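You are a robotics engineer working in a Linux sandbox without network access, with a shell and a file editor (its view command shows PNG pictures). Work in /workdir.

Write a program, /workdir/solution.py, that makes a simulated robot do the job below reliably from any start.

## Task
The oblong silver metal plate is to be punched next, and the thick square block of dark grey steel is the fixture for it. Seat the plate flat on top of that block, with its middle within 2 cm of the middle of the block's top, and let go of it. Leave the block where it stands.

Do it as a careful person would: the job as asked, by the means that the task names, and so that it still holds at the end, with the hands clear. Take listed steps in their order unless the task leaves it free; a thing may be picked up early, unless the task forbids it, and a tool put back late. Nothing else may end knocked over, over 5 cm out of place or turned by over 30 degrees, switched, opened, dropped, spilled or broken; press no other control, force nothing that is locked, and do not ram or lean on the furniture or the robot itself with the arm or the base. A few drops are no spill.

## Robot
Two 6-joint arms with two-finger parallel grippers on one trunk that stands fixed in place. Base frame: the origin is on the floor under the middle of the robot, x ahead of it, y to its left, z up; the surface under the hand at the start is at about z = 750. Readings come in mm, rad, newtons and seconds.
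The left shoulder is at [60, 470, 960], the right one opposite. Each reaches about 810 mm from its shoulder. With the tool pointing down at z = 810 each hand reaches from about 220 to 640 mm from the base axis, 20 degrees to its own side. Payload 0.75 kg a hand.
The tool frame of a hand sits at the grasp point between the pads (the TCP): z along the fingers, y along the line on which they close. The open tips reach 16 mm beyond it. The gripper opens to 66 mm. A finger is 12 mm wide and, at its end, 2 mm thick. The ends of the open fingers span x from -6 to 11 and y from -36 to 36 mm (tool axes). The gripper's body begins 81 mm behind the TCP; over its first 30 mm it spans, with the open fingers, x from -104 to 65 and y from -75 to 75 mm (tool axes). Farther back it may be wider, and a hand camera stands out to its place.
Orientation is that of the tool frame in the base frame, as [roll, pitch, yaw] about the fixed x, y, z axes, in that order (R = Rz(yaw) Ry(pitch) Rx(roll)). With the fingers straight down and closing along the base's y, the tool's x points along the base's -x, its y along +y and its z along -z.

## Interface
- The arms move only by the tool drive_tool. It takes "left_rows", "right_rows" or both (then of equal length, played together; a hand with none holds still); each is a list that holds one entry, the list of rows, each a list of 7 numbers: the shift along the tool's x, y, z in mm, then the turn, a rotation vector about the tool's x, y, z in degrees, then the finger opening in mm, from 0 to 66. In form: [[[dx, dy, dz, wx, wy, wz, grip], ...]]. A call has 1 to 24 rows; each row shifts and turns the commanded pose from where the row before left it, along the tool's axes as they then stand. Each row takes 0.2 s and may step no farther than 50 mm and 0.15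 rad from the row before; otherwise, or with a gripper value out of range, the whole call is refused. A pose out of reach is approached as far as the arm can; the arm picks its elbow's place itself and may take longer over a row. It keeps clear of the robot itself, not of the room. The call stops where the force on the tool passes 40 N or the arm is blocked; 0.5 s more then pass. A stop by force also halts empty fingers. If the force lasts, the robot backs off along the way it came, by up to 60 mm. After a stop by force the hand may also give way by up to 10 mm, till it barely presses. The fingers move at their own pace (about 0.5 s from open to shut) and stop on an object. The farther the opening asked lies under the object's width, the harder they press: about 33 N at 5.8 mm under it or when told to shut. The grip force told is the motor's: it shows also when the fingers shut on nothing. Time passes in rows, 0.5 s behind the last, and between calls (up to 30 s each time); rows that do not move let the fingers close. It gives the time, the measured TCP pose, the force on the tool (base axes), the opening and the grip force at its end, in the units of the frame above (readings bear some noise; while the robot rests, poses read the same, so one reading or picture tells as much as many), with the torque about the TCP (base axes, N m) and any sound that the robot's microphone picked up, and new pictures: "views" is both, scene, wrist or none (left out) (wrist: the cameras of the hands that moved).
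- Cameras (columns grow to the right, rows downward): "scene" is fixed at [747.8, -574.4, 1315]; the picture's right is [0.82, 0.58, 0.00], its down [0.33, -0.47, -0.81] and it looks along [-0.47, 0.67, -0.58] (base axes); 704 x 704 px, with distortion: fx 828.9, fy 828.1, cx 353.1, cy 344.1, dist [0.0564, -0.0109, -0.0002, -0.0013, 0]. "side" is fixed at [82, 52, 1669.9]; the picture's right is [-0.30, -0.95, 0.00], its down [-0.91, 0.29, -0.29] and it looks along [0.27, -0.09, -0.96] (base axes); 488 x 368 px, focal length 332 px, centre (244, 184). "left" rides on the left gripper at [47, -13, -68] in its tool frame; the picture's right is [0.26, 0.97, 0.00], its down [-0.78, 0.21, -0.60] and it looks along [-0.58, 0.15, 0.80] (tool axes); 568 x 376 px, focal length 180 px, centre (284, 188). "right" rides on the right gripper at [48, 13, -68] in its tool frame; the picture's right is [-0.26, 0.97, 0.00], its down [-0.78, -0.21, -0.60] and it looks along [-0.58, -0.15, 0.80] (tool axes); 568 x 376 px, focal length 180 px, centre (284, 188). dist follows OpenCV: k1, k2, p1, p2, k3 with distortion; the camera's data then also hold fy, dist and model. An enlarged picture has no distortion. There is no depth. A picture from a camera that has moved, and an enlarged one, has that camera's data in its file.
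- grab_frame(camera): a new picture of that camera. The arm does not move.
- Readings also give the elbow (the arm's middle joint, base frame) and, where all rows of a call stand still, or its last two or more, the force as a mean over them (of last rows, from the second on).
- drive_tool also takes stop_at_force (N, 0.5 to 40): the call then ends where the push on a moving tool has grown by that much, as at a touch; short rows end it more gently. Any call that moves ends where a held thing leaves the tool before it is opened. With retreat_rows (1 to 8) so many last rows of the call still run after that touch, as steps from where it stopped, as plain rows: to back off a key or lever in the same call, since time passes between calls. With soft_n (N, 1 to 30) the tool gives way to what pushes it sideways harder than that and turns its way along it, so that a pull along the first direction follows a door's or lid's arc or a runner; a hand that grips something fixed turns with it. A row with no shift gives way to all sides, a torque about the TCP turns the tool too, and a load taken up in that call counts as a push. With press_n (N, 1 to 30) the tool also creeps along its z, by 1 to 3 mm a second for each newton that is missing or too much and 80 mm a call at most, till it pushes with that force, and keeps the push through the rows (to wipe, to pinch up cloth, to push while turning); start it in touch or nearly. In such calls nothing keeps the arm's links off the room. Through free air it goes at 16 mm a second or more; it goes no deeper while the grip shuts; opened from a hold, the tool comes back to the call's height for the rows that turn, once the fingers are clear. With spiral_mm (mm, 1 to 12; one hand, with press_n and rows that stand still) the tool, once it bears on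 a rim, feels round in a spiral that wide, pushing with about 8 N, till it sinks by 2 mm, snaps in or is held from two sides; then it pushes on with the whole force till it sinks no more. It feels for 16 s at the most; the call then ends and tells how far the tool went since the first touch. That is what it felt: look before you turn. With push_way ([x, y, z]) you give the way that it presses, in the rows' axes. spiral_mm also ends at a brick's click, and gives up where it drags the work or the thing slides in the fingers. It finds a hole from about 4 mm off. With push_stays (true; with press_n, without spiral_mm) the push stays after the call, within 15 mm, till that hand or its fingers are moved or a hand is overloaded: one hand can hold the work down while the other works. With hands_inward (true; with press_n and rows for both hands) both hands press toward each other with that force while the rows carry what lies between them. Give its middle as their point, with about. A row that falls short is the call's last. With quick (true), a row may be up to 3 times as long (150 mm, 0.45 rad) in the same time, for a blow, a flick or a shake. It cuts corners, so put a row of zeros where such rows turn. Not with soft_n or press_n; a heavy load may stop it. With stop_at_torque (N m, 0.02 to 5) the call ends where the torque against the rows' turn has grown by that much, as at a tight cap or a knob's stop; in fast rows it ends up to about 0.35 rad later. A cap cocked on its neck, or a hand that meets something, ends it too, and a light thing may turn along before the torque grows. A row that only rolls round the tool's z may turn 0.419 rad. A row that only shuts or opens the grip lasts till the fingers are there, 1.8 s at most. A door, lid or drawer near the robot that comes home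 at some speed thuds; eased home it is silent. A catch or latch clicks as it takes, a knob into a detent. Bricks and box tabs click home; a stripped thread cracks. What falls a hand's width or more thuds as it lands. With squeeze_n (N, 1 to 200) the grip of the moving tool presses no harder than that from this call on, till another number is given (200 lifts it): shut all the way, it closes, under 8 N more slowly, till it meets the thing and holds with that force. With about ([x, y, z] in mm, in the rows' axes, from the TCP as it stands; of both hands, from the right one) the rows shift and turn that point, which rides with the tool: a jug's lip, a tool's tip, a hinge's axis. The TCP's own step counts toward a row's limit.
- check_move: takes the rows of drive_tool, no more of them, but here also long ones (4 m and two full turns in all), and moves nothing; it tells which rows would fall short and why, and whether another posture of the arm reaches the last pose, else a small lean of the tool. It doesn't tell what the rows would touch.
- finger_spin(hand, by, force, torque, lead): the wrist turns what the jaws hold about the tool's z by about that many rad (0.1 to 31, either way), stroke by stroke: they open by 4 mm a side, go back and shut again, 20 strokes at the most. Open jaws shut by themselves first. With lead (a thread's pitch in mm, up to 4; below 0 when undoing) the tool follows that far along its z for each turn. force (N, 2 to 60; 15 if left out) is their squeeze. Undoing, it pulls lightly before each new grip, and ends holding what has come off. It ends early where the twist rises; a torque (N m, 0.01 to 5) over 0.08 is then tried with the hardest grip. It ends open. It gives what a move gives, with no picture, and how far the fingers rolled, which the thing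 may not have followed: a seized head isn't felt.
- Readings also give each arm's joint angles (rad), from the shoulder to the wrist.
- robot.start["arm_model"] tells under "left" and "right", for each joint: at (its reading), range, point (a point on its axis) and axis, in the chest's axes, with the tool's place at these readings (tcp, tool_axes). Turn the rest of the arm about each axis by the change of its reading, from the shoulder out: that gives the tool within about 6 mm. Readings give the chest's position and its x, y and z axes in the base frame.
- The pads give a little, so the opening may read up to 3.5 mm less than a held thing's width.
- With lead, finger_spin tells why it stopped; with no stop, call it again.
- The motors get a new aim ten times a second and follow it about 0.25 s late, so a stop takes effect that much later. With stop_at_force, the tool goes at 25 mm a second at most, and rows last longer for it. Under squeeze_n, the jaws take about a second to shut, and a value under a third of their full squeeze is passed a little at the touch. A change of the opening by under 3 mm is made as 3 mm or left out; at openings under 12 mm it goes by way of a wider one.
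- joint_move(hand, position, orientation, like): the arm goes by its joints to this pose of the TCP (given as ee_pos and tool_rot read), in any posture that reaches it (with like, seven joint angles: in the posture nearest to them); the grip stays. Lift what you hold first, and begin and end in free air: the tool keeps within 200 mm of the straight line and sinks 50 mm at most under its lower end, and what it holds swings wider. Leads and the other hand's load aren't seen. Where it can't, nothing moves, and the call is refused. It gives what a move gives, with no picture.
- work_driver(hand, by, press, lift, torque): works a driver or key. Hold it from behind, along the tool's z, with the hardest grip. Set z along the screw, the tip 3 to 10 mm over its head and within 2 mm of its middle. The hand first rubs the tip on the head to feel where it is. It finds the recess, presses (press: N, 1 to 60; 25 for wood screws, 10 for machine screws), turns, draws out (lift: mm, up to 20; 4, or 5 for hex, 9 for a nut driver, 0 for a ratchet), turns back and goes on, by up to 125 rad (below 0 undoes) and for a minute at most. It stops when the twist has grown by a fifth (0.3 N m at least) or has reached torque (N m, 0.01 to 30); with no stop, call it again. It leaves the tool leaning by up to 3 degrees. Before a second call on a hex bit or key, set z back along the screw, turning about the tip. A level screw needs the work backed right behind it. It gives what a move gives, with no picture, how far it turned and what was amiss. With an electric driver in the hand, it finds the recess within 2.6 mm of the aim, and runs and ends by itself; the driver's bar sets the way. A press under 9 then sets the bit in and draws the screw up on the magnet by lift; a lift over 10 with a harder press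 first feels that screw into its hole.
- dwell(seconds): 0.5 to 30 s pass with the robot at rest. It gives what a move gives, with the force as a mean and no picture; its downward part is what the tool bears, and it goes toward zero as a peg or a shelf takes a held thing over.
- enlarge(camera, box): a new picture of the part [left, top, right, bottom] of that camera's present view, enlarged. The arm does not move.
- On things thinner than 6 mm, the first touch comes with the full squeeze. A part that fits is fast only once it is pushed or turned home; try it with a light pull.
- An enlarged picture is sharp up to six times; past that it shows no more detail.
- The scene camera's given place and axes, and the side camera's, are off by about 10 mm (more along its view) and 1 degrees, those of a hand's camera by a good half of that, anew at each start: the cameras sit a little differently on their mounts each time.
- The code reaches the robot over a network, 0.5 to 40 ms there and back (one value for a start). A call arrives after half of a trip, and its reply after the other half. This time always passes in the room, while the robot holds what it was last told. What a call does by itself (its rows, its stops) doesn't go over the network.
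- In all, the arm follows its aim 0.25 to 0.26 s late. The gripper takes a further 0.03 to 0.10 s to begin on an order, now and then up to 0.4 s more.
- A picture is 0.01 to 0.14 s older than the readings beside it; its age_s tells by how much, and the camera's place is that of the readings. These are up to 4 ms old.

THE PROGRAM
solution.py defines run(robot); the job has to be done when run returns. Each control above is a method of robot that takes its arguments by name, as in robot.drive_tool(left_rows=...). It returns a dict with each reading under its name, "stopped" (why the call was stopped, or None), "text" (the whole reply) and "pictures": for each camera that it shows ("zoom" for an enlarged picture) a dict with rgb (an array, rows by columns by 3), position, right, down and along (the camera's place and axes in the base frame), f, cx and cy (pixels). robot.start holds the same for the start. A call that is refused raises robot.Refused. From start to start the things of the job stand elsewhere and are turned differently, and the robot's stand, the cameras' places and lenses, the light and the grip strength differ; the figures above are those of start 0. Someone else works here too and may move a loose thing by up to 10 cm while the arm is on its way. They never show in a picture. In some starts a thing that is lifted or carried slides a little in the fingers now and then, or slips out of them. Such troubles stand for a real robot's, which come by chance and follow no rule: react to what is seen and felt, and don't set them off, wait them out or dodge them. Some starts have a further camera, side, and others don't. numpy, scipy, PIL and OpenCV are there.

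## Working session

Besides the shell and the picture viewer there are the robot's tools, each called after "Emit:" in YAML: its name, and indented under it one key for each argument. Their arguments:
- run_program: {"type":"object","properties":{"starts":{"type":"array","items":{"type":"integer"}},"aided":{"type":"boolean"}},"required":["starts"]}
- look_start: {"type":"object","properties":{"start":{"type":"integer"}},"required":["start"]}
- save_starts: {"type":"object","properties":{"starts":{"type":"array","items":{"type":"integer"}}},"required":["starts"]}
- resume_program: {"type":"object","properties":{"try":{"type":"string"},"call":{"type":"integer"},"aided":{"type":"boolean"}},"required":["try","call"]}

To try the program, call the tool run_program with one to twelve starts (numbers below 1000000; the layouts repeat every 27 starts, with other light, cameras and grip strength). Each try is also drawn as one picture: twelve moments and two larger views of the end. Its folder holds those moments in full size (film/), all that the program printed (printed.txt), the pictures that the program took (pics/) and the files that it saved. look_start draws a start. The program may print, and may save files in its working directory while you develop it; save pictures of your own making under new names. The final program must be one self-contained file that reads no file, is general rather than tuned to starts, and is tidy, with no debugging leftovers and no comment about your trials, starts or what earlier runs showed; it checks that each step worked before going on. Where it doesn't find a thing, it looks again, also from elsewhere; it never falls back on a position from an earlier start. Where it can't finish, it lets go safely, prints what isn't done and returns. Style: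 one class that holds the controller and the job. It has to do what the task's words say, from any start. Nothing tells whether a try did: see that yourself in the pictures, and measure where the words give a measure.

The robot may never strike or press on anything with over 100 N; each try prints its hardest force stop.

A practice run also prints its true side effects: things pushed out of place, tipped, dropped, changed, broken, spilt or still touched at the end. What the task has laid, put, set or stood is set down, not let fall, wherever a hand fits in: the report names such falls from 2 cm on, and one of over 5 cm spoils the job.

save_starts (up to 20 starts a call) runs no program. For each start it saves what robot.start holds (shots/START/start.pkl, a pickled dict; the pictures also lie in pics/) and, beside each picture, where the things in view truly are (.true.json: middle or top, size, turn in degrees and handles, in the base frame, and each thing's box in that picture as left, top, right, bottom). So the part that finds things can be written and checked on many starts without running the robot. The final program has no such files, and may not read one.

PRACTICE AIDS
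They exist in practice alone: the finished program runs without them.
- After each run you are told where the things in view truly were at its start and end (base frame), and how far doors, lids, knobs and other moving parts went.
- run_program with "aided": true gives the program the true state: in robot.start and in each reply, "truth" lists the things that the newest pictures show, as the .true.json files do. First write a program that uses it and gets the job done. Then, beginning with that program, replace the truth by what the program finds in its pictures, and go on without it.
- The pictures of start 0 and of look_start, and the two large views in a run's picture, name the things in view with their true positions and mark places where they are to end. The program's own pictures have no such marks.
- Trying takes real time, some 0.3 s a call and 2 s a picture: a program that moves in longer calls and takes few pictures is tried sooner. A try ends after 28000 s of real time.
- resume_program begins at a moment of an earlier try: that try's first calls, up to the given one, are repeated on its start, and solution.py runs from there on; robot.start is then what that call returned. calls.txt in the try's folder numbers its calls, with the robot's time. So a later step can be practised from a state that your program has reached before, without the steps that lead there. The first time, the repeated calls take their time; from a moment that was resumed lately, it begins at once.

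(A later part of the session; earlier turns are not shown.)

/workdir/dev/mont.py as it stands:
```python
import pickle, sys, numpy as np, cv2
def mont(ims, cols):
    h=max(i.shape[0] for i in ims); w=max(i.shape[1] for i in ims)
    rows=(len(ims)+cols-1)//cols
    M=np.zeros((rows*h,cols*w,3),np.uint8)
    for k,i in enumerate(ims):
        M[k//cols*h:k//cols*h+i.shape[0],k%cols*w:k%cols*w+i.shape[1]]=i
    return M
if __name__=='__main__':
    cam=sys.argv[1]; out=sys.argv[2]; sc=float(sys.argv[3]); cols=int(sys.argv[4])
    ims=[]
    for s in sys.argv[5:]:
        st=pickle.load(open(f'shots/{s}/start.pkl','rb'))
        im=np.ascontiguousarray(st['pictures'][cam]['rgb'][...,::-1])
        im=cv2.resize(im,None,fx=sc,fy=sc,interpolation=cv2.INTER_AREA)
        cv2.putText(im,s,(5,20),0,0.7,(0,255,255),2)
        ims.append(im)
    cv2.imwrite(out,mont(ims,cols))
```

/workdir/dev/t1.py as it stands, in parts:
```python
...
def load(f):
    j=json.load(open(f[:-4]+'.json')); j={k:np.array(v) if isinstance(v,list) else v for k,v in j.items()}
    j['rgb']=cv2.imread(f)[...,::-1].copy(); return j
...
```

```bash
cd /workdir && cat dev/ctl.py dev/e3.py dev/t5.py dev/showlog.py dev/mm.py
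```

```text
HANDS = ("left", "right")
JOINTS = [0, 1, 3, 4, 5, 6]
TIP = np.array([5.0, 0.0, 16.0])
LAG = np.array([[-3, -30, -2, -4, -12, -4], [3, 7, 10, 4, 0, 4]]) * 1e-3


def tool_axes(heading, lean):
    return turn(UP * heading) @ turn([0, -lean, 0]) @ np.diag([-1.0, 1.0, -1.0])


def difference(A, B):
    """Shift and turn, in base axes, that take pose B to pose A."""
    return np.r_[A[:3, 3] - B[:3, 3], Rot.from_matrix(A[:3, :3] @ B[:3, :3].T).as_rotvec()]


def match_face(pic, T, half, step=0.5, yaws=(0,), scales=(0.9, 1, 1.1)):
    face = -plate_face(step); best = (-1, None)
    for a in yaws:
        for sx in scales:
            for sy in scales:
                M = T @ level(0, 0, 0, a)
                v, ok = top_view(pic, M @ np.diag([sx, sy, 1, 1]), half + 17, step)
                r = cv2.matchTemplate(v, face, cv2.TM_CCOEFF_NORMED)
                _, m, _, (x, y) = cv2.minMaxLoc(r); c = (len(r) - 1) / 2
                if m > best[0]: best = (m, M @ level((x - c) * step * sx, (y - c) * step * sy, 0))
    return best


class Ctl:
    def __init__(self, robot):
        self.robot, self.now = robot, robot.start
        self.pictures = dict(robot.start["pictures"])
        self.truth = {t['name']: t for t in robot.start.get('truth', [])}
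        self.model, self.aim, self.lag, self.grip, self.mount = {}, {}, {}, {}, {}
        chest = frame(np.array(self.now["chest axes"]).T, self.now["chest position"])
        for hand in HANDS:
            m = self.now["arm_model"][hand]
            axes = np.array(m["axis"])[JOINTS] @ chest[:3, :3].T
            self.model[hand] = dict(
                at=np.array(m["at"])[JOINTS], range=np.array(m["range"])[JOINTS],
                points=apply(chest, m["point"])[JOINTS], axes=axes / np.linalg.norm(axes, axis=1, keepdims=True),
                tool=chest @ frame(Rot.from_matrix(np.array(m["tool_axes"]).T).as_matrix(), m["tcp"]))
            self.aim[hand] = self.model[hand]["at"].copy()
            self.lag[hand] = LAG.copy()
            self.grip[hand] = 66.0
            p = self.pictures[hand]
            self.mount[hand] = np.linalg.inv(self.pose(hand)) @ frame(np.stack([p["right"], p["down"], p["along"]], 1), p["position"])
        self.log = []

    def pose(self, hand):
        return frame(Rot.from_euler("xyz", self.now[hand + "_tool_rot"]).as_matrix(), self.now[hand + "_ee_pos"])

    def forward(self, hand, q):
        m, T, axes, points = self.model[hand], np.eye(4), [], []
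        for axis, point, R in zip(m["axes"], m["points"], turn(m["axes"] * (q - m["at"])[:, None])):
            axes.append(T[:3, :3] @ axis)
            points.append(apply(T, point))
            T = T @ frame(R, point - R @ point)
        T = T @ m["tool"]
        return T, np.vstack([np.cross(axes, T[:3, 3] - np.array(points)).T, np.array(axes).T])

    def inverse(self, hand, T, q):
        for _ in range(40):
            F, J = self.forward(hand, q)
            e = difference(T, F)
            if abs(e[:3]).max() < 0.01 and abs(e[3:]).max() < 1e-4:
                return q
            step = np.linalg.lstsq(J, e, rcond=None)[0]
            q = q + step * min(1, 0.3 / abs(step).max())
        return None

    def joints(self, hand):
        read = np.array(self.now[hand + "_joint angles"])[JOINTS]
        F, J = self.forward(hand, read)
        w = np.array([1, 1, 1, 200, 200, 200])
        J = J * w[:, None]
        return read + np.linalg.solve(J.T @ J + 200 ** 2 * np.eye(6), J.T @ (w * difference(self.pose(hand), F)))

    def note(self, o):
        for t in o.get('truth', []): self.truth[t['name']] = t

    def send(self, hand, aims, **options):
        rows, T = [], self.forward(hand, self.aim[hand])[0]
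        q = self.aim[hand]
        for aim in aims:
            e = difference(self.forward(hand, aim)[0], T)
            n = int(max(np.linalg.norm(e[:3]) / 36, np.linalg.norm(e[3:]) / 0.11, abs(aim - q).max() / 0.12)) + 1
            for k in range(1, n + 1):
                F = self.forward(hand, q + (aim - q) * k / n)[0]
                D = np.linalg.inv(T) @ F
                rows.append([*D[:3, 3].tolist(), *Rot.from_matrix(D[:3, :3]).as_rotvec(degrees=True).tolist(), float(self.grip[hand])])
                T = F
            q = aim
        for i in range(0, len(rows), 24):
            self.now = self.robot.drive_tool(**{hand + "_rows": [rows[i:i + 24]]}, **options)
            self.note(self.now)
            if self.now["stopped"]:
                print('STOPPED', self.now['stopped'])
                self.aim[hand] = self.joints(hand)
                return False
        self.aim[hand] = q
        return True

    def follow(self, hand, path, learn=True):
        """Lead the joints along the path, each one's aim ahead of it by what its friction takes."""
        start = q = self.joints(hand)
        lag, ahead, aims, way = self.lag[hand], self.aim[hand] - q, [], np.zeros(6, int)
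        for goal in path:
            new = np.where(abs(goal - q) > 4e-4, np.sign(goal - q), 0).astype(int)
            wanted = np.where(new > 0, lag[1], np.where(new < 0, lag[0], ahead))
            if abs(wanted - ahead).max() > 0.012:
                aims.append(q + wanted)
            aims.append(goal + wanted)
            way, ahead, q = np.where(new != 0, new, way), wanted, goal
        if not self.send(hand, aims + [aims[-1]]):
            return False
        end = self.joints(hand)
        behind = self.aim[hand] - end
        if learn:
            for j in np.nonzero(way)[0]:
                k = int(way[j] > 0)
                lag[k, j] += (0.7 if j < 3 else 0.4) * (behind[j] - lag[k, j])
        e = difference(self.forward(hand, end)[0], self.forward(hand, q)[0])
        print('  mv', way, 'dq', ((q - start) * 1e3).round(), 'e', (behind * 1e3).round(), 'miss', e[:3].round(1), np.degrees(e[3:]).round(1), 'F', self.now[hand + '_ft_force'])
        return True

    def seed(self, hand, T):
        m = self.model[hand]
        d, d0 = T[:3, 3] - m["points"][0], m["tool"][:3, 3] - m["points"][0]
        waist = m["at"][0] + m["axes"][0][2] * (np.arctan2(d[1], d[0]) - np.arctan2(d0[1], d0[0]))
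        return np.array([waist, 0.6, 1.3, 0.0, 1.0, 0.0])

    def swing(self, hand, T):
        q = self.inverse(hand, T, self.seed(hand, T))
        return self.follow(hand, [q])

    def line(self, hand, T, step=15, **k):
        q = self.joints(hand)
        A = self.forward(hand, q)[0]
        e = difference(T, A)
        n = int(max(np.linalg.norm(e[:3]) / step, np.linalg.norm(e[3:]) / 0.1)) + 1
        path = []
        for i in range(1, n + 1):
            q = self.inverse(hand, frame(turn(e[3:] * i / n) @ A[:3, :3], A[:3, 3] + e[:3] * i / n), q)
            path.append(q)
        return self.follow(hand, path, **k)

    def set_grip(self, hand, opening, **k):
        self.grip[hand] = opening
        self.send(hand, [self.aim[hand]] * 2, **k)
        print('grip', opening, self.now[hand + '_opening'], self.now[hand + '_finger_force'])

    def view(self, camera):
        pic = self.pictures[camera]
        if camera in HANDS:
            C = self.pose(camera) @ self.mount[camera]
            pic = dict(pic, right=C[:3, 0], down=C[:3, 1], along=C[:3, 2], position=C[:3, 3])
        return pic

    def zoom(self, camera, X, radius, tag=''):
        view = self.view(camera)
        h, w = view["rgb"].shape[:2]
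        uv = project(view, X + radius * np.array([[1, 0, 0], [-1, 0, 0], [0, 1, 0], [0, -1, 0], [.7, .7, 0], [-.7, .7, 0], [.7, -.7, 0], [-.7, -.7, 0]]))
        part = np.clip((np.ptp(uv, axis=0) / (w, h)).max(), 1 / 6, 1)
        half = part * np.array([w, h]) / 2
        mid = np.clip((uv.min(0) + uv.max(0)) / 2, half, (w, h) - half)
        o = self.robot.enlarge(camera=camera, box=[int(round(v)) for v in (*(mid - half), *(mid + half))])
        self.note(o)
        pic = o["pictures"]["zoom"]
        self.log.append(dict(tag=tag, cam=camera, pic=pic, truth=dict(self.truth), now={k: v for k, v in self.now.items() if k not in ('pictures', 'text', 'truth')}))
        return pic

    def tp(s):
        t = s.truth['oblong blank backup plate']; b = s.truth['steel punching block']
        print('TRUE plate', t['centre'], t['yaw'], t['tilt'], t['foot_top_z'], 'block', b['centre'], b['yaw'])

    def see_plate(self, hand, T, half, tag=''):
        pic = self.zoom(hand, T[:3, 3], 28 + half, tag)
        m, T = match_face(pic, T, half, yaws=np.radians([-5, 0, 5]))
        marks, out = plate_marks(), plate_outline()
        T, hit, seen = fit_edges(pic, T, lambda T: np.vstack([marks, out]), (2, 1.2, 0.8, 0.5))
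        T, hit, seen = fit_edges(pic, T, lambda T: marks, (0.5, 0.4), 20, 50)
        print('plate', tag, round(m, 2), hit.mean().round(2), T[:3, 3], np.degrees(Rot.from_matrix(T[:3, :3]).as_euler('ZYX')))
        return T
import pickle
def run(robot):
    s=Ctl(robot)
    try: job(s)
    finally: pickle.dump(s.log,open('log.pkl','wb'))
def job(s):
    tp=s.truth['oblong blank backup plate']; tb=s.truth['steel punching block']
    P=level(*tp['centre'][:2],755,np.radians(tp['yaw'])); Bk=level(*tb['centre'][:2],770,np.radians(tb['yaw']))
    h='right' if P[1,3]<100 else 'left'; o='left' if h=='right' else 'right'; sg=1 if o=='left' else -1
    s.zoom('scene',P[:3,3],70,'sp'); s.zoom('scene',Bk[:3,3],90,'sb')
    if abs(s.pose(o)[1,3])<470: s.swing(o,frame(tool_axes(0,0),(390,470*sg,1000)))
    S=s.model[h]['points'][1]
    def head(T):
        r=np.arctan2(*(T[:2,3]-S[:2])[::-1]); a=yaw_of(T)
        return a+np.round((r-a)/(np.pi/2))*np.pi/2
    def at(T,hd,lean,z):
        R=tool_axes(hd-yaw_of(T),lean)
        return T@frame(R,np.array([0,0,z])-R@TIP)
    lean=np.radians(30 if h=='right' else 10)
    hb=head(Bk); hp=head(P)
    s.swing(h,at(Bk,hb,lean,150))
    s.zoom(h,Bk[:3,3],90,'b150')
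    s.line(h,at(Bk,hb,lean,80))
    s.zoom(h,Bk[:3,3],70,'b80')
    s.line(h,at(Bk,hb,0 if h=='left' else lean,150))
    s.swing(h,frame(tool_axes(np.radians(70*sg),0),(320,-150*sg,900)))
    for g in(66,40,10,66):
        s.set_grip(h,g)
        s.zoom(h,apply(s.pose(h),[0,0,16]),50,f'f{g}')
    s.swing(h,at(P,hp,lean,110))
    P=s.see_plate(h,P,35,'p110')
    for z in(40,12,5):
        s.line(h,at(P,hp,lean,z))
        P=s.see_plate(h,P,10,f'p{z}')
    s.line(h,at(P,hp,lean,-6),step=4,learn=False)
    P=s.see_plate(h,P,10,'down')
    s.set_grip(h,0)
    P=s.see_plate(h,P,10,'shut'); s.tp()
    H=np.linalg.inv(s.pose(h))@P
    print('in hand',H[:3,3])
    s.line(h,level(0,0,45)@s.pose(h),step=8)
    P=s.see_plate(h,s.pose(h)@H,10,'lifted'); s.tp()
    H=np.linalg.inv(s.pose(h))@P
    print('in hand',H[:3,3])
    G=Bk@level(0,0,0,yaw_of(P)+hb-hp-yaw_of(Bk))
    s.line(h,level(0,0,45)@G@np.linalg.inv(H),step=30)
    s.zoom(h,Bk[:3,3],70,'c45'); s.tp()
    for z in(20,10):
        s.line(h,level(0,0,z)@G@np.linalg.inv(H),step=8)
        s.zoom(h,Bk[:3,3],60,f'c{z}'); s.tp()
    s.line(h,level(0,0,0)@G@np.linalg.inv(H),step=4,learn=False)
    s.zoom(h,Bk[:3,3],60,f'c0'); s.tp()
    s.set_grip(h,52)
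    s.zoom(h,Bk[:3,3],60,f'open'); s.tp()
    s.line(h,level(0,0,70)@s.pose(h),step=8)
    s.zoom(h,Bk[:3,3],60,f'after'); s.tp()
    s.swing(h,frame(tool_axes(0,0),(390,-470*sg,1000)))
    s.zoom('scene',Bk[:3,3],70,'sa')
exec(open('dev/t1.py').read().split("if __name__")[0])
import sys
sys.path.insert(0,'dev')
from mont import mont
log=pickle.load(open('runs/006_start7/log.pkl','rb')); ims=[]
def draw(pic,T,E,hit,sc=1.5):
    im=(255*(pic['rgb'][...,::-1]/255)**0.6).astype(np.uint8); im=cv2.resize(im,None,fx=sc,fy=sc)
    for u,h in zip(project(pic,apply(T,E[:,:3])),hit): 
        if abs(u).max()<3000: cv2.circle(im,tuple(((u+.5)*sc*16-8).astype(int).tolist()),20,(0,255,0) if h else (0,0,255),-1,cv2.LINE_AA,4)
    return im
marks=plate_marks(); out=plate_outline()
for l in log:
    if l['tag'] in('sb','b80','c45','c20','c10','c0','open','after','sa'):
        pic=l['pic']; tb=l['truth']['steel punching block']; tp=l['truth']['oblong blank backup plate']
        c=block_candidates(pic,tb['centre'],90,770,slack=4.5)
        P=None
        if l['tag'][0] in 'coa' or l['tag']=='sa':
            m,P=match_face(pic,level(*tp['centre'][:2],tp['centre'][2]+2,np.radians(tp['yaw'])),25,yaws=np.radians([-4,0,4]))
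            P,hit,seen=fit_edges(pic,P,lambda T:np.vstack([marks,out]),(2,1.2,0.8,0.5))
            P,hit,seen=fit_edges(pic,P,lambda T:marks,(0.5,0.4),20,50)
        T0=c[0][1] if P is None or l['tag'] in('sa','c45') else prev
        T,hit,seen=fit_block(pic,T0,P); prev=T
        E=np.vstack([uncovered(pic,T,block_outline(eye_in(pic,T)),P),uncovered(pic,T,pocket_edges(eye_in(pic,T)),P)])
        off,st,seen=find_edges(pic,T,E,0.7)
        print(l['tag'],round(c[0][0],2),c[0][1][:3,3],T[:3,3],np.degrees(Rot.from_matrix(T[:3,:3]).as_euler('ZYX')),hit.sum(),seen.sum())
        if P is not None:
            D=np.linalg.inv(T)@P; print('    plate',round(m,2),D[:3,3],np.degrees(Rot.from_matrix(D[:3,:3]).as_euler('ZYX')),tp['centre'],tp['tilt'])
        im=draw(pic,T,E,(abs(off)<0.3)&(st>.015),1 if l['cam']!='scene' else 376/704); ims.append(im)
cv2.imwrite('dev/m1.png',mont(ims,3))
import sys,pickle,cv2,numpy as np
sys.path.insert(0,'/workdir/dev')
from mont import mont
log=pickle.load(open(sys.argv[1]+'/log.pkl','rb')); ims=[]
for l in log:
    if l['tag'] in sys.argv[2:]:
        im=np.ascontiguousarray(l['pic']['rgb'][...,::-1])
        if im.shape[0]>400: im=cv2.resize(im,(376,376),interpolation=cv2.INTER_AREA)
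        cv2.putText(im,l['tag'],(5,16),0,0.6,(0,255,255),2); ims.append(im)
cv2.imwrite('dev/m1.png',mont(ims,3))
import sys,cv2
sys.path.insert(0,'/workdir/dev')
from mont import mont
out=sys.argv[1]; sc=float(sys.argv[2]); cols=int(sys.argv[3])
ims=[]
for f in sys.argv[4:]:
    im=cv2.imread(f); im=cv2.resize(im,None,fx=sc,fy=sc,interpolation=cv2.INTER_AREA)
    cv2.putText(im,f.split('/')[-1][:-4],(5,16),0,0.5,(0,255,255),1)
    ims.append(im)
cv2.imwrite(out,mont(ims,cols))
```

```bash
cd /workdir && python dev/showlog.py runs/006_start7 sb b80 p110 p12 shut c45 c20 c10 c0 open after sa && cat runs/006_start7/calls.txt | tail -40 && cat runs/006_start7/printed.txt
```

```text
6 7.6 s drive_tool
7 7.7 s enlarge
8 9.8 s drive_tool
9 12.8 s drive_tool
10 13.7 s drive_tool
11 13.8 s enlarge
12 15.3 s drive_tool
13 15.3 s enlarge
14 16.5 s drive_tool
15 16.6 s enlarge
16 17.9 s drive_tool
17 17.9 s enlarge
18 20.5 s drive_tool
19 20.5 s enlarge
20 23.0 s drive_tool
21 23.0 s enlarge
22 24.6 s drive_tool
23 24.6 s enlarge
24 26.0 s drive_tool
25 26.0 s enlarge
26 27.6 s drive_tool
27 27.7 s enlarge
28 29.5 s drive_tool
29 29.6 s enlarge
30 32.1 s drive_tool
31 32.1 s enlarge
32 36.0 s drive_tool
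33 36.0 s enlarge
34 37.8 s drive_tool
35 37.8 s enlarge
36 39.2 s drive_tool
37 39.2 s enlarge
38 40.4 s drive_tool
39 40.4 s enlarge
40 41.6 s drive_tool
41 41.6 s enlarge
42 44.4 s drive_tool
43 44.4 s enlarge
44 48.7 s drive_tool
45 48.8 s enlarge
  mv [-1 -1  1  0 -1 -1] dq [-681. -431.  421.    0.   -3. -679.] e [  7. -14.   2. -12.   1.  12.] miss [-0.2  1.   2.8] [-0.6 -1.2 -0.2] F [13.9, -1.0, 4.1]
  mv [ 1  1 -1 -1 -1 -1] dq [ 431.  511. -682. -259. -299. -238.] e [ -1.  10. -12.   5.  -5.  -5.] miss [-1.   0.4 -0.9] [-0.2 -0.5  0.2] F [-11.7, -31.6, -4.7]
  mv [-1  1  1 -1 -1  1] dq [  -4.   27.  178.  -23. -197.   65.] e [ -3.   6.  16.   4. -10.   8.] miss [1.  0.5 0.1] [-0.1 -0.3  0.2] F [3.2, 8.7, 6.2]
  mv [ 0  1 -1  1  1 -1] dq [   0.  -27. -182.   36.  203.  -62.] e [ -3.  -3. -23.  13.   8.  -9.] miss [  0.8  -1.5 -10.7] [-0.9 -0.1 -0.1] F [-9.9, -24.5, -7.4]
  mv [-1 -1  1  1 -1 -1] dq [-326. -648. 1134.  270.  -44. -882.] e [ -6. -25.  14.  10.  -4.  -9.] miss [0.2 1.7 2.3] [ 0.4 -0.5  0.1] F [11.9, 15.3, -1.1]
grip 66 65.9 0.1
grip 40 40.1 0.2
grip 10 10.1 0.2
grip 66 65.7 0.0
  mv [-1  1 -1  1 -1 -1] dq [-253.  644. -960.  175. -172.  -20.] e [ -3.  10. -11.   1.  -5.   0.] miss [ 2.6  1.3 10.4] [ 0.9 -0.9  0.2] F [-25.7, -18.1, -0.3]
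plate p110 0.46 0.6 [584.76 -50.28 745.84] [143.74   1.43   0.18]
  mv [ 1  1  1 -1 -1 -1] dq [   7.  102.   98.  -10. -183.  -22.] e [  2.   6.  17.  -0. -16.  -0.] miss [-0.3 -1.3 -0.5] [-0.2  0.3  0.2] F [1.4, -0.2, 4.7]
plate p40 0.64 1.0 [580.83 -46.45 747.45] [143.84   2.48   1.1 ]
  mv [ 1  1 -1 -1 -1  1] dq [ 18.  48.  -9. -37. -40.  32.] e [  2.   7.   4.  -1. -12.   1.] miss [3.3 2.9 6.5] [ 0.7 -0.6 -0.2] F [-19.1, -15.5, 5.2]
plate p12 0.71 1.0 [580.9  -45.18 748.47] [143.9    2.53   0.92]
  mv [ 1  1  1  0 -1 -1] dq [  1.  13.  14.   0. -15.  -6.] e [  1.   5.  20.  -2. -13.  -2.] miss [-0.   0.6  0.1] [0.1 0.  0.1] F [7.9, 4.3, 4.3]
plate p5 0.65 1.0 [580.1  -45.12 748.16] [143.96   2.46   1.02]
  mv [ 0  1  1  1 -1 -1] dq [ -1.  19.   2.   2. -18.  -3.] e [ 0. 18. 13.  7. -7. -7.] miss [1.1 1.4 6.9] [ 0.4 -0.5 -0.2] F [8.9, 5.4, 10.3]
plate down 0.67 1.0 [580.19 -44.63 748.03] [144.01   2.44   1.03]
grip 0 39.3 32.9
plate shut 0.59 1.0 [581.65 -45.96 748.29] [144.13   2.64   1.05]
TRUE plate [585.0, -50.0, 753.0] 143.0 0 [751.0, 755.0] block [339.0, 137.0, 760.0] -49.0
in hand [ 7.25 -0.3  15.83]
  mv [ 0 -1 -1 -1  1  1] dq [  0. -78.  -2. -14.  79.  19.] e [  2. -39.  -9.  -5.   5.   5.] miss [ -3.8  -1.1 -11.1] [-0.5  1.   0. ] F [5.4, 4.6, -8.5]
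plate lifted 0.59 1.0 [577.69 -46.98 782.15] [144.17   2.1    1.94]
TRUE plate [581.0, -50.0, 787.0] 143.0 1 [784.0, 790.0] block [339.0, 137.0, 760.0] -49.0
in hand [ 7.06 -0.33 15.84]
  mv [ 1  1 -1 -1  1  1] dq [ 559.  -29.  -44. -468.  111. 1009.] e [  0.   5.   1.   8. -13.   3.] miss [ 1.  -1.5  1.9] [-0.7 -0.4 -0.2] F [-11.4, -31.6, 1.2]
TRUE plate [342.0, 131.0, 819.0] 131.0 2 [816.0, 823.0] block [339.0, 137.0, 760.0] -49.0
  mv [ 0  1  1 -1 -1  1] dq [ -1.  36.  22.  -5. -65.  21.] e [  0.   7.  11.   8. -10.   4.] miss [ 0.1 -1.4 -1.2] [-0.3 -0.2  0.1] F [2.7, 8.4, 5.4]
TRUE plate [341.0, 132.0, 791.0] 131.0 3 [788.0, 795.0] block [339.0, 137.0, 760.0] -49.0
  mv [ 0  1 -1  0 -1  1] dq [ -0.  18.  -5.  -0. -16.   9.] e [ -0.   3.  -2.   7. -14.   8.] miss [-0.6 -0.9 -2.7] [-0.4  0.1  0.2] F [-10.6, -27.8, 4.1]
TRUE plate [341.0, 132.0, 780.0] 131.0 3 [776.0, 784.0] block [339.0, 137.0, 760.0] -49.0
  mv [ 0  1  0 -1 -1  1] dq [ -0.  14.   0.  -7. -19.  13.] e [-0.  4. -1.  4. -9.  9.] miss [-0.1  1.1  0.9] [ 0.2 -0.1  0.2] F [-8.4, -19.5, 5.1]
TRUE plate [341.0, 134.0, 773.0] 131.0 3 [770.0, 777.0] block [339.0, 137.0, 760.0] -49.0
grip 52 52.4 0.1
TRUE plate [341.0, 134.0, 772.0] 131.0 5 [767.0, 776.0] block [339.0, 137.0, 760.0] -49.0
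  mv [ 0 -1 -1  1  1 -1] dq [ -0. -99. -45.  42. 136. -64.] e [ -2. -45.   3.  12.  -4.  -5.] miss [ 0.3 -0.  -4.2] [-0.4 -0.2 -0. ] F [-2.0, -4.9, -7.9]
TRUE plate [341.0, 134.0, 772.0] 131.0 5 [767.0, 776.0] block [339.0, 137.0, 760.0] -49.0
  mv [-1 -1  1  1  1 -1] dq [-1217. -1042.  1069.   325.   434.  -642.] e [  5. -15.  -2. -16.  10.  11.] miss [-2.6  1.9  4.3] [ 1.3 -1.4  0.1] F [11.1, 1.2, 0.3]
```

View /workdir/dev/m1.png

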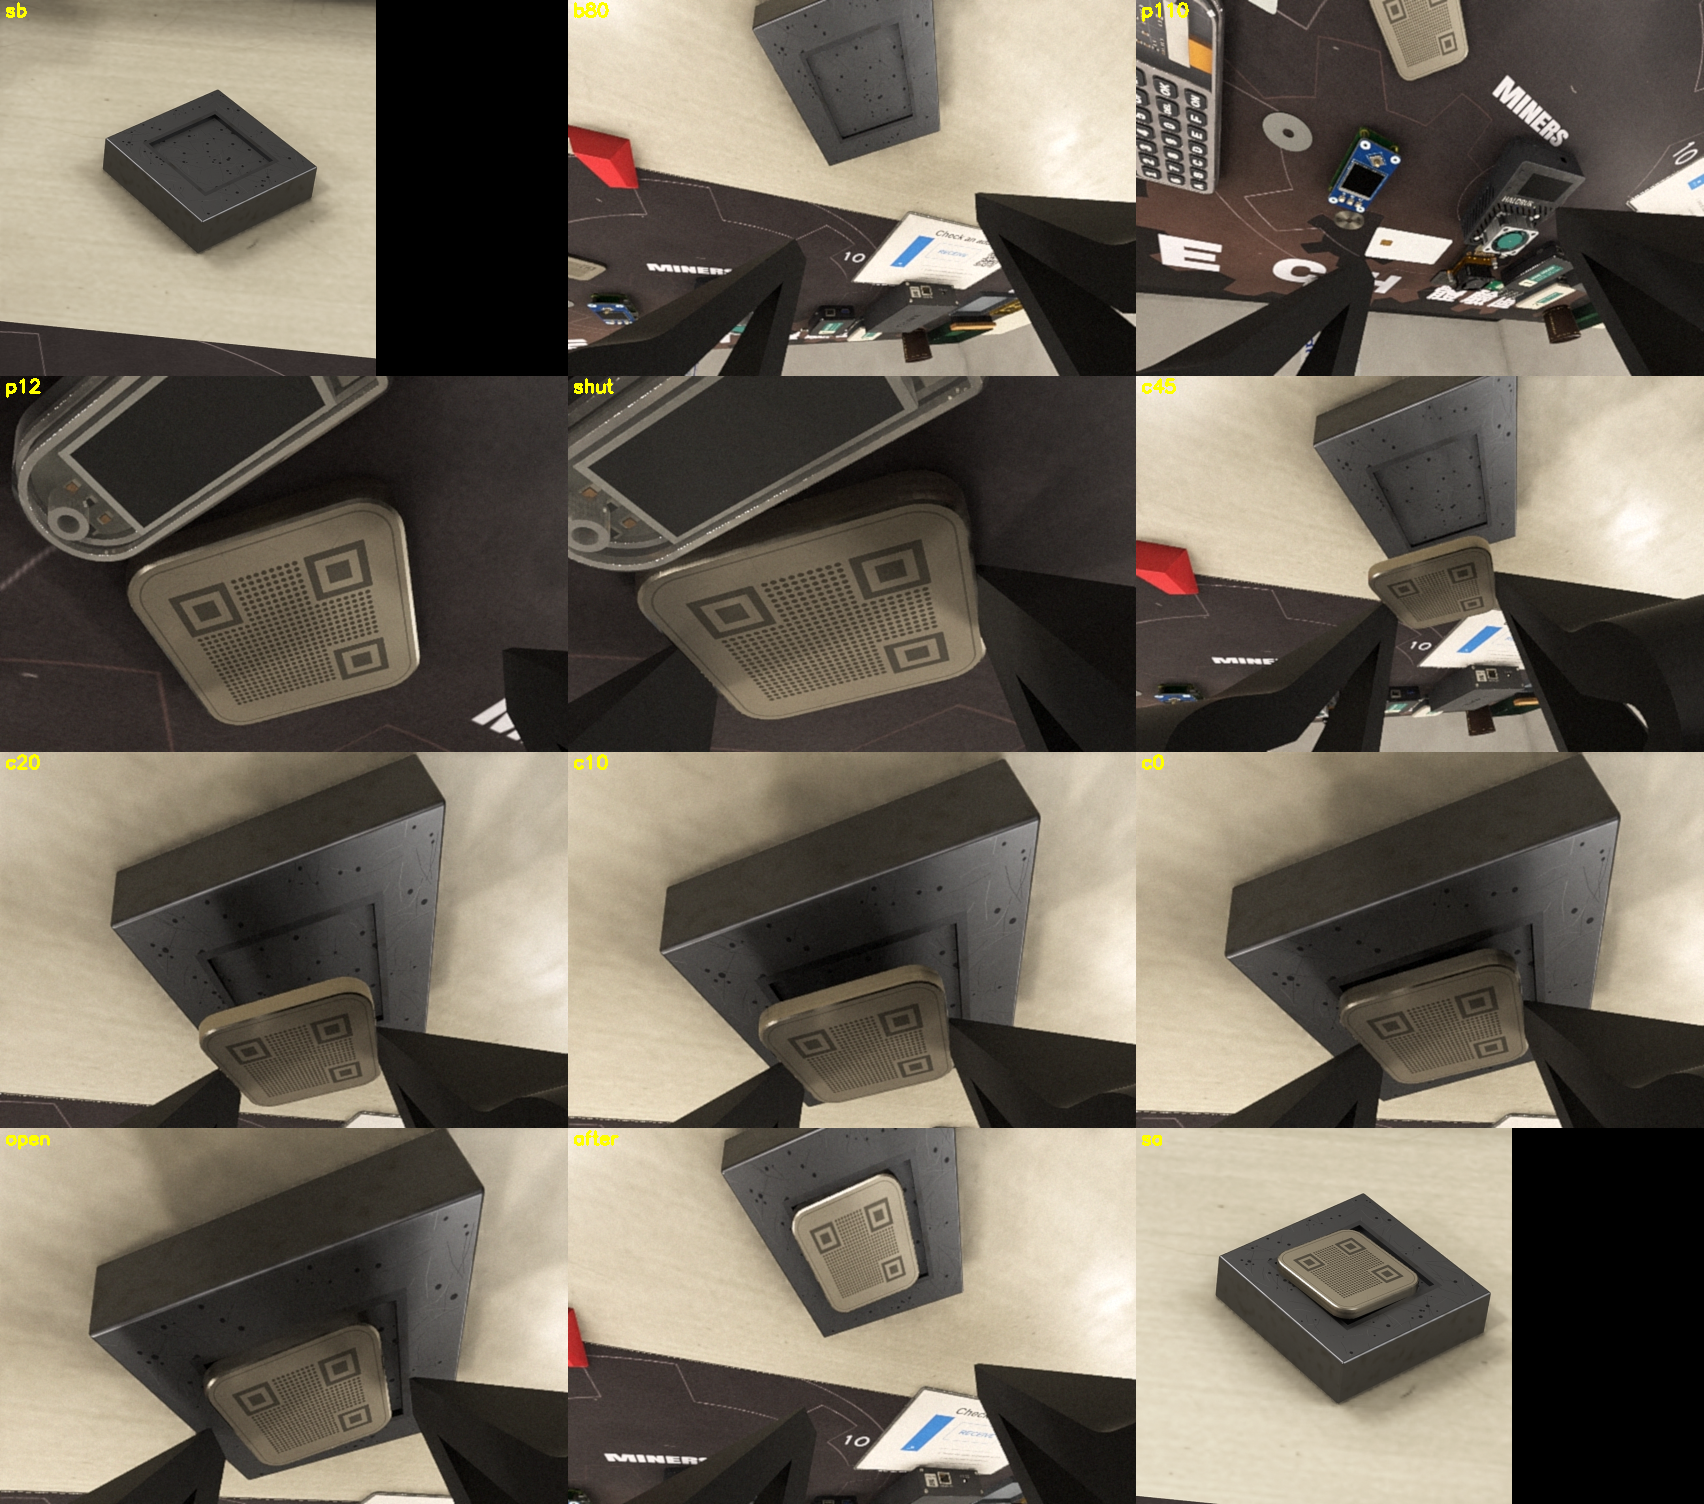

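View /workdir/start0/pics/000_scene.png

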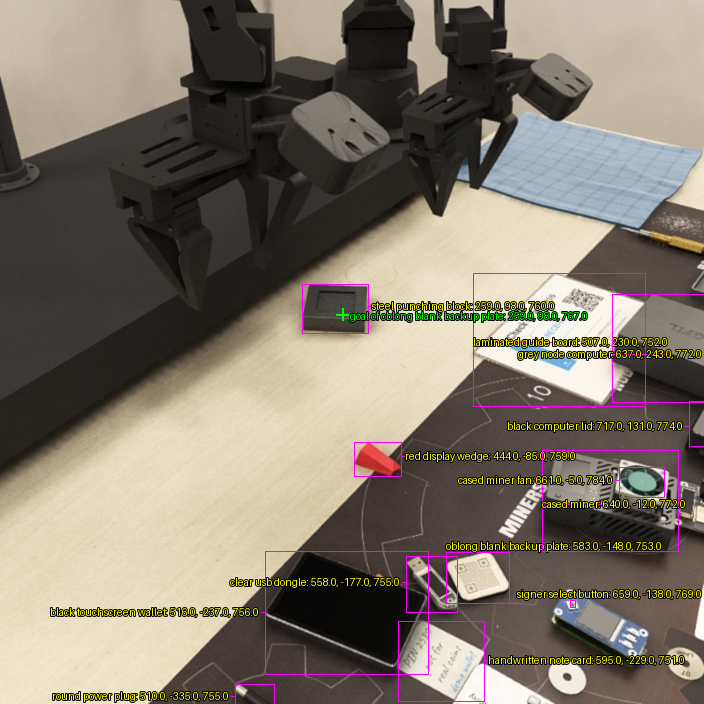

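```bash
cd /workdir && python - <<'E'
import json,glob
for s in (0,7,17):
    f=glob.glob(f'shots/{s}/pics/*scene.true.json')[0]
    d=json.load(open(f))
    d=d if isinstance(d,list) else d.get('things',d)
    for t in d:
        if 'plate' in t['name'] or 'block' in t['name'] or 'dongle' in t['name']: print(s,t)
E
cat dev/t1.py dev/t2.py dev/t4.py dev/mont.py; ls runs/006_start7 runs/006_start7/pics | head -50
```

```text
0 {'name': 'oblong blank backup plate', 'centre': [583.0, -148.0, 753.0], 'size': [40.0, 42.0, 4.0], 'yaw': 143.0, 'tilt': 0, 'foot_top_z': [751.0, 755.0], 'box': [446, 552, 509, 603]}
0 {'name': 'punching block seat', 'top': [259.0, 98.0, 767.0], 'size': [42.0, 42.0], 'yaw': -58.0}
0 {'name': 'steel punching block', 'centre': [259.0, 98.0, 760.0], 'size': [72.0, 72.0, 20.0], 'yaw': -148.0, 'tilt': 0, 'foot_top_z': [750.0, 770.0], 'box': [302, 284, 368, 333]}
0 {'name': 'clear usb dongle', 'centre': [558.0, -177.0, 755.0], 'size': [17.0, 9.0, 54.0], 'yaw': 69.0, 'tilt': 90, 'foot_top_z': [751.0, 759.0], 'box': [406, 556, 457, 612]}
7 {'name': 'oblong blank backup plate', 'centre': [583.0, -48.0, 753.0], 'size': [40.0, 42.0, 4.0], 'yaw': 143.0, 'tilt': 0, 'foot_top_z': [751.0, 755.0], 'box': [205, 552, 273, 612]}
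7 {'name': 'punching block seat', 'top': [339.0, 137.0, 767.0], 'size': [42.0, 42.0], 'yaw': 41.0}
7 {'name': 'steel punching block', 'centre': [339.0, 137.0, 760.0], 'size': [72.0, 72.0, 20.0], 'yaw': -49.0, 'tilt': 0, 'foot_top_z': [750.0, 770.0], 'box': [430, 354, 536, 434]}
7 {'name': 'clear usb dongle', 'centre': [558.0, -77.0, 755.0], 'size': [17.0, 9.0, 54.0], 'yaw': 68.0, 'tilt': 90, 'foot_top_z': [751.0, 759.0], 'box': [186, 522, 237, 578]}
17 {'name': 'oblong blank backup plate', 'centre': [482.0, 343.0, 753.0], 'size': [40.0, 42.0, 4.0], 'yaw': -172.0, 'tilt': 0, 'foot_top_z': [751.0, 755.0], 'box': [278, 582, 336, 638]}
17 {'name': 'punching block seat', 'top': [252.0, 151.0, 767.0], 'size': [42.0, 42.0], 'yaw': 34.0}
17 {'name': 'steel punching block', 'centre': [252.0, 151.0, 760.0], 'size': [72.0, 72.0, 20.0], 'yaw': -56.0, 'tilt': 0, 'foot_top_z': [750.0, 770.0], 'box': [253, 341, 318, 396]}
17 {'name': 'clear usb dongle', 'centre': [484.0, 305.0, 755.0], 'size': [17.0, 9.0, 54.0], 'yaw': 114.0, 'tilt': 90, 'foot_top_z': [751.0, 759.0], 'box': [257, 560, 285, 618]}
import numpy as np, cv2, json, glob, time, pickle
from scipy.spatial.transform import Rotation as Rot
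from scipy.ndimage import gaussian_filter1d
np.set_printoptions(precision=2, suppress=True, linewidth=160)
exec(open('dev/vis.py').read())
def load(f):
    j=json.load(open(f[:-4]+'.json')); j={k:np.array(v) if isinstance(v,list) else v for k,v in j.items()}
    j['rgb']=cv2.imread(f)[...,::-1].copy(); return j
def match_face(pic,T,half,step=0.5,yaws=(0,)):
    face=-plate_face(step); best=(-1,None)
    for a in yaws:
      for sx in (0.9,1,1.1):
       for sy in (0.9,1,1.1):
        M=T@level(0,0,0,a)
        v,ok=top_view(pic,M@np.diag([sx,sy,1,1]),half+17,step)
        r=cv2.matchTemplate(v,face,cv2.TM_CCOEFF_NORMED)
        _,m,_,(x,y)=cv2.minMaxLoc(r); c=(len(r)-1)/2
        if m>best[0]: best=(m,M@level((x-c)*step*sx,(y-c)*step*sy,0))
    return best
if __name__=='__main__':
    print(set(str(pickle.load(open(f'shots/{s}/start.pkl','rb'))['pictures'][c].get('model'))+c for s in range(40) for c in('scene','side','left')))
    marks=plate_marks(); out=plate_outline()
    for f in ['runs/003_start0/pics/001_zoom.png','runs/003_start0/pics/007_zoom.png']+sorted(glob.glob('runs/005_start0/pics/*zoom.png'))[2:]:
        pic=load(f); t=time.time()
        m,T=match_face(pic,level(583,-148,755,np.radians(143)),20,yaws=np.radians([-4,0,4,176,180,184]))
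        T,hit,seen=fit_edges(pic,T,lambda T:np.vstack([marks,out]),(2,1.2,0.8,0.5))
        T,hit,seen=fit_edges(pic,T,lambda T:marks,(0.5,0.4),20,50)
        off,st,_=find_edges(pic,T,out,0.8)
        print(f[-12:],round(m,2),hit.mean().round(2),T[:3,3],np.degrees(Rot.from_matrix(T[:3,:3]).as_euler('ZYX')),off[:36].reshape(4,9).mean(1),off[36:].mean().round(2),round(time.time()-t,2))
exec(open('dev/t1.py').read().split("if __name__")[0])
import sys
for s in range(40):
    st=pickle.load(open(f'shots/{s}/start.pkl','rb'))
    th={t['name']:t for t in json.load(open(f'shots/{s}/pics/000_scene.true.json'))['things']}
    P=np.array(th['oblong blank backup plate']['centre']); B=np.array(th['steel punching block']['centre'])
    line=f'{s:2d}'
    for cam in('scene','side'):
        pic=st['pictures'][cam]; t=time.time()
        for X,c in((P,plate_candidates(pic,(450,0),620,755)),(B,block_candidates(pic,(450,0),620,770))):
            d=[np.linalg.norm(T[:2,3]-X[:2]) for _,T in c]; k=int(np.argmin(d))
            line+=f' | rank {k:2d} d {d[k]:4.0f} sc {c[k][0]:.2f} oth {c[0 if k else 1][0]:.2f}'
    print(line,round(time.time()-t,1))
exec(open('dev/t1.py').read().split("if __name__")[0])
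for s in range(0,40,2):
    st=pickle.load(open(f'shots/{s+(s==6)}/start.pkl','rb')); line=f'{s:2d}'
    for h in('left','right'):
        t=time.time()
        T=frame(Rot.from_euler('xyz',st[h+'_tool_rot']).as_matrix(),st[h+'_ee_pos'])
        d,sc=finger_shift(st['pictures'][h],T,st[h+'_opening'])
        line+=f' | {d} {sc:.2f}'
    print(line,round(time.time()-t,1))
log=pickle.load(open('runs/006_start7/log.pkl','rb'))
for l in log:
    if l['cam']=='right':
        T=frame(Rot.from_euler('xyz',l['now']['right_tool_rot']).as_matrix(),l['now']['right_ee_pos'])
        print(l['tag'],finger_shift(l['pic'],T,l['now']['right_opening']))
import pickle, sys, numpy as np, cv2
def mont(ims, cols):
    h=max(i.shape[0] for i in ims); w=max(i.shape[1] for i in ims)
    rows=(len(ims)+cols-1)//cols
    M=np.zeros((rows*h,cols*w,3),np.uint8)
    for k,i in enumerate(ims):
        M[k//cols*h:k//cols*h+i.shape[0],k%cols*w:k%cols*w+i.shape[1]]=i
    return M
if __name__=='__main__':
    cam=sys.argv[1]; out=sys.argv[2]; sc=float(sys.argv[3]); cols=int(sys.argv[4])
    ims=[]
    for s in sys.argv[5:]:
        st=pickle.load(open(f'shots/{s}/start.pkl','rb'))
        im=np.ascontiguousarray(st['pictures'][cam]['rgb'][...,::-1])
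        im=cv2.resize(im,None,fx=sc,fy=sc,interpolation=cv2.INTER_AREA)
        cv2.putText(im,s,(5,20),0,0.7,(0,255,255),2)
        ims.append(im)
    cv2.imwrite(out,mont(ims,cols))
runs/006_start7:
calls.txt
film
film.png
log.pkl
pics
printed.txt
solution.py

runs/006_start7/pics:
000_left.json
000_left.png
000_right.json
000_right.png
000_scene.json
000_scene.png
000_side.json
000_side.png
001_zoom.json
001_zoom.png
002_zoom.json
002_zoom.png
006_zoom.json
006_zoom.png
008_zoom.json
008_zoom.png
013_zoom.json
013_zoom.png
015_zoom.json
015_zoom.png
017_zoom.json
017_zoom.png
020_zoom.json
020_zoom.png
022_zoom.json
022_zoom.png
025_zoom.json
025_zoom.png
027_zoom.json
027_zoom.png
029_zoom.json
029_zoom.png
031_zoom.json
031_zoom.png
034_zoom.json
034_zoom.png
036_zoom.json
036_zoom.png
039_zoom.json
039_zoom.png
```

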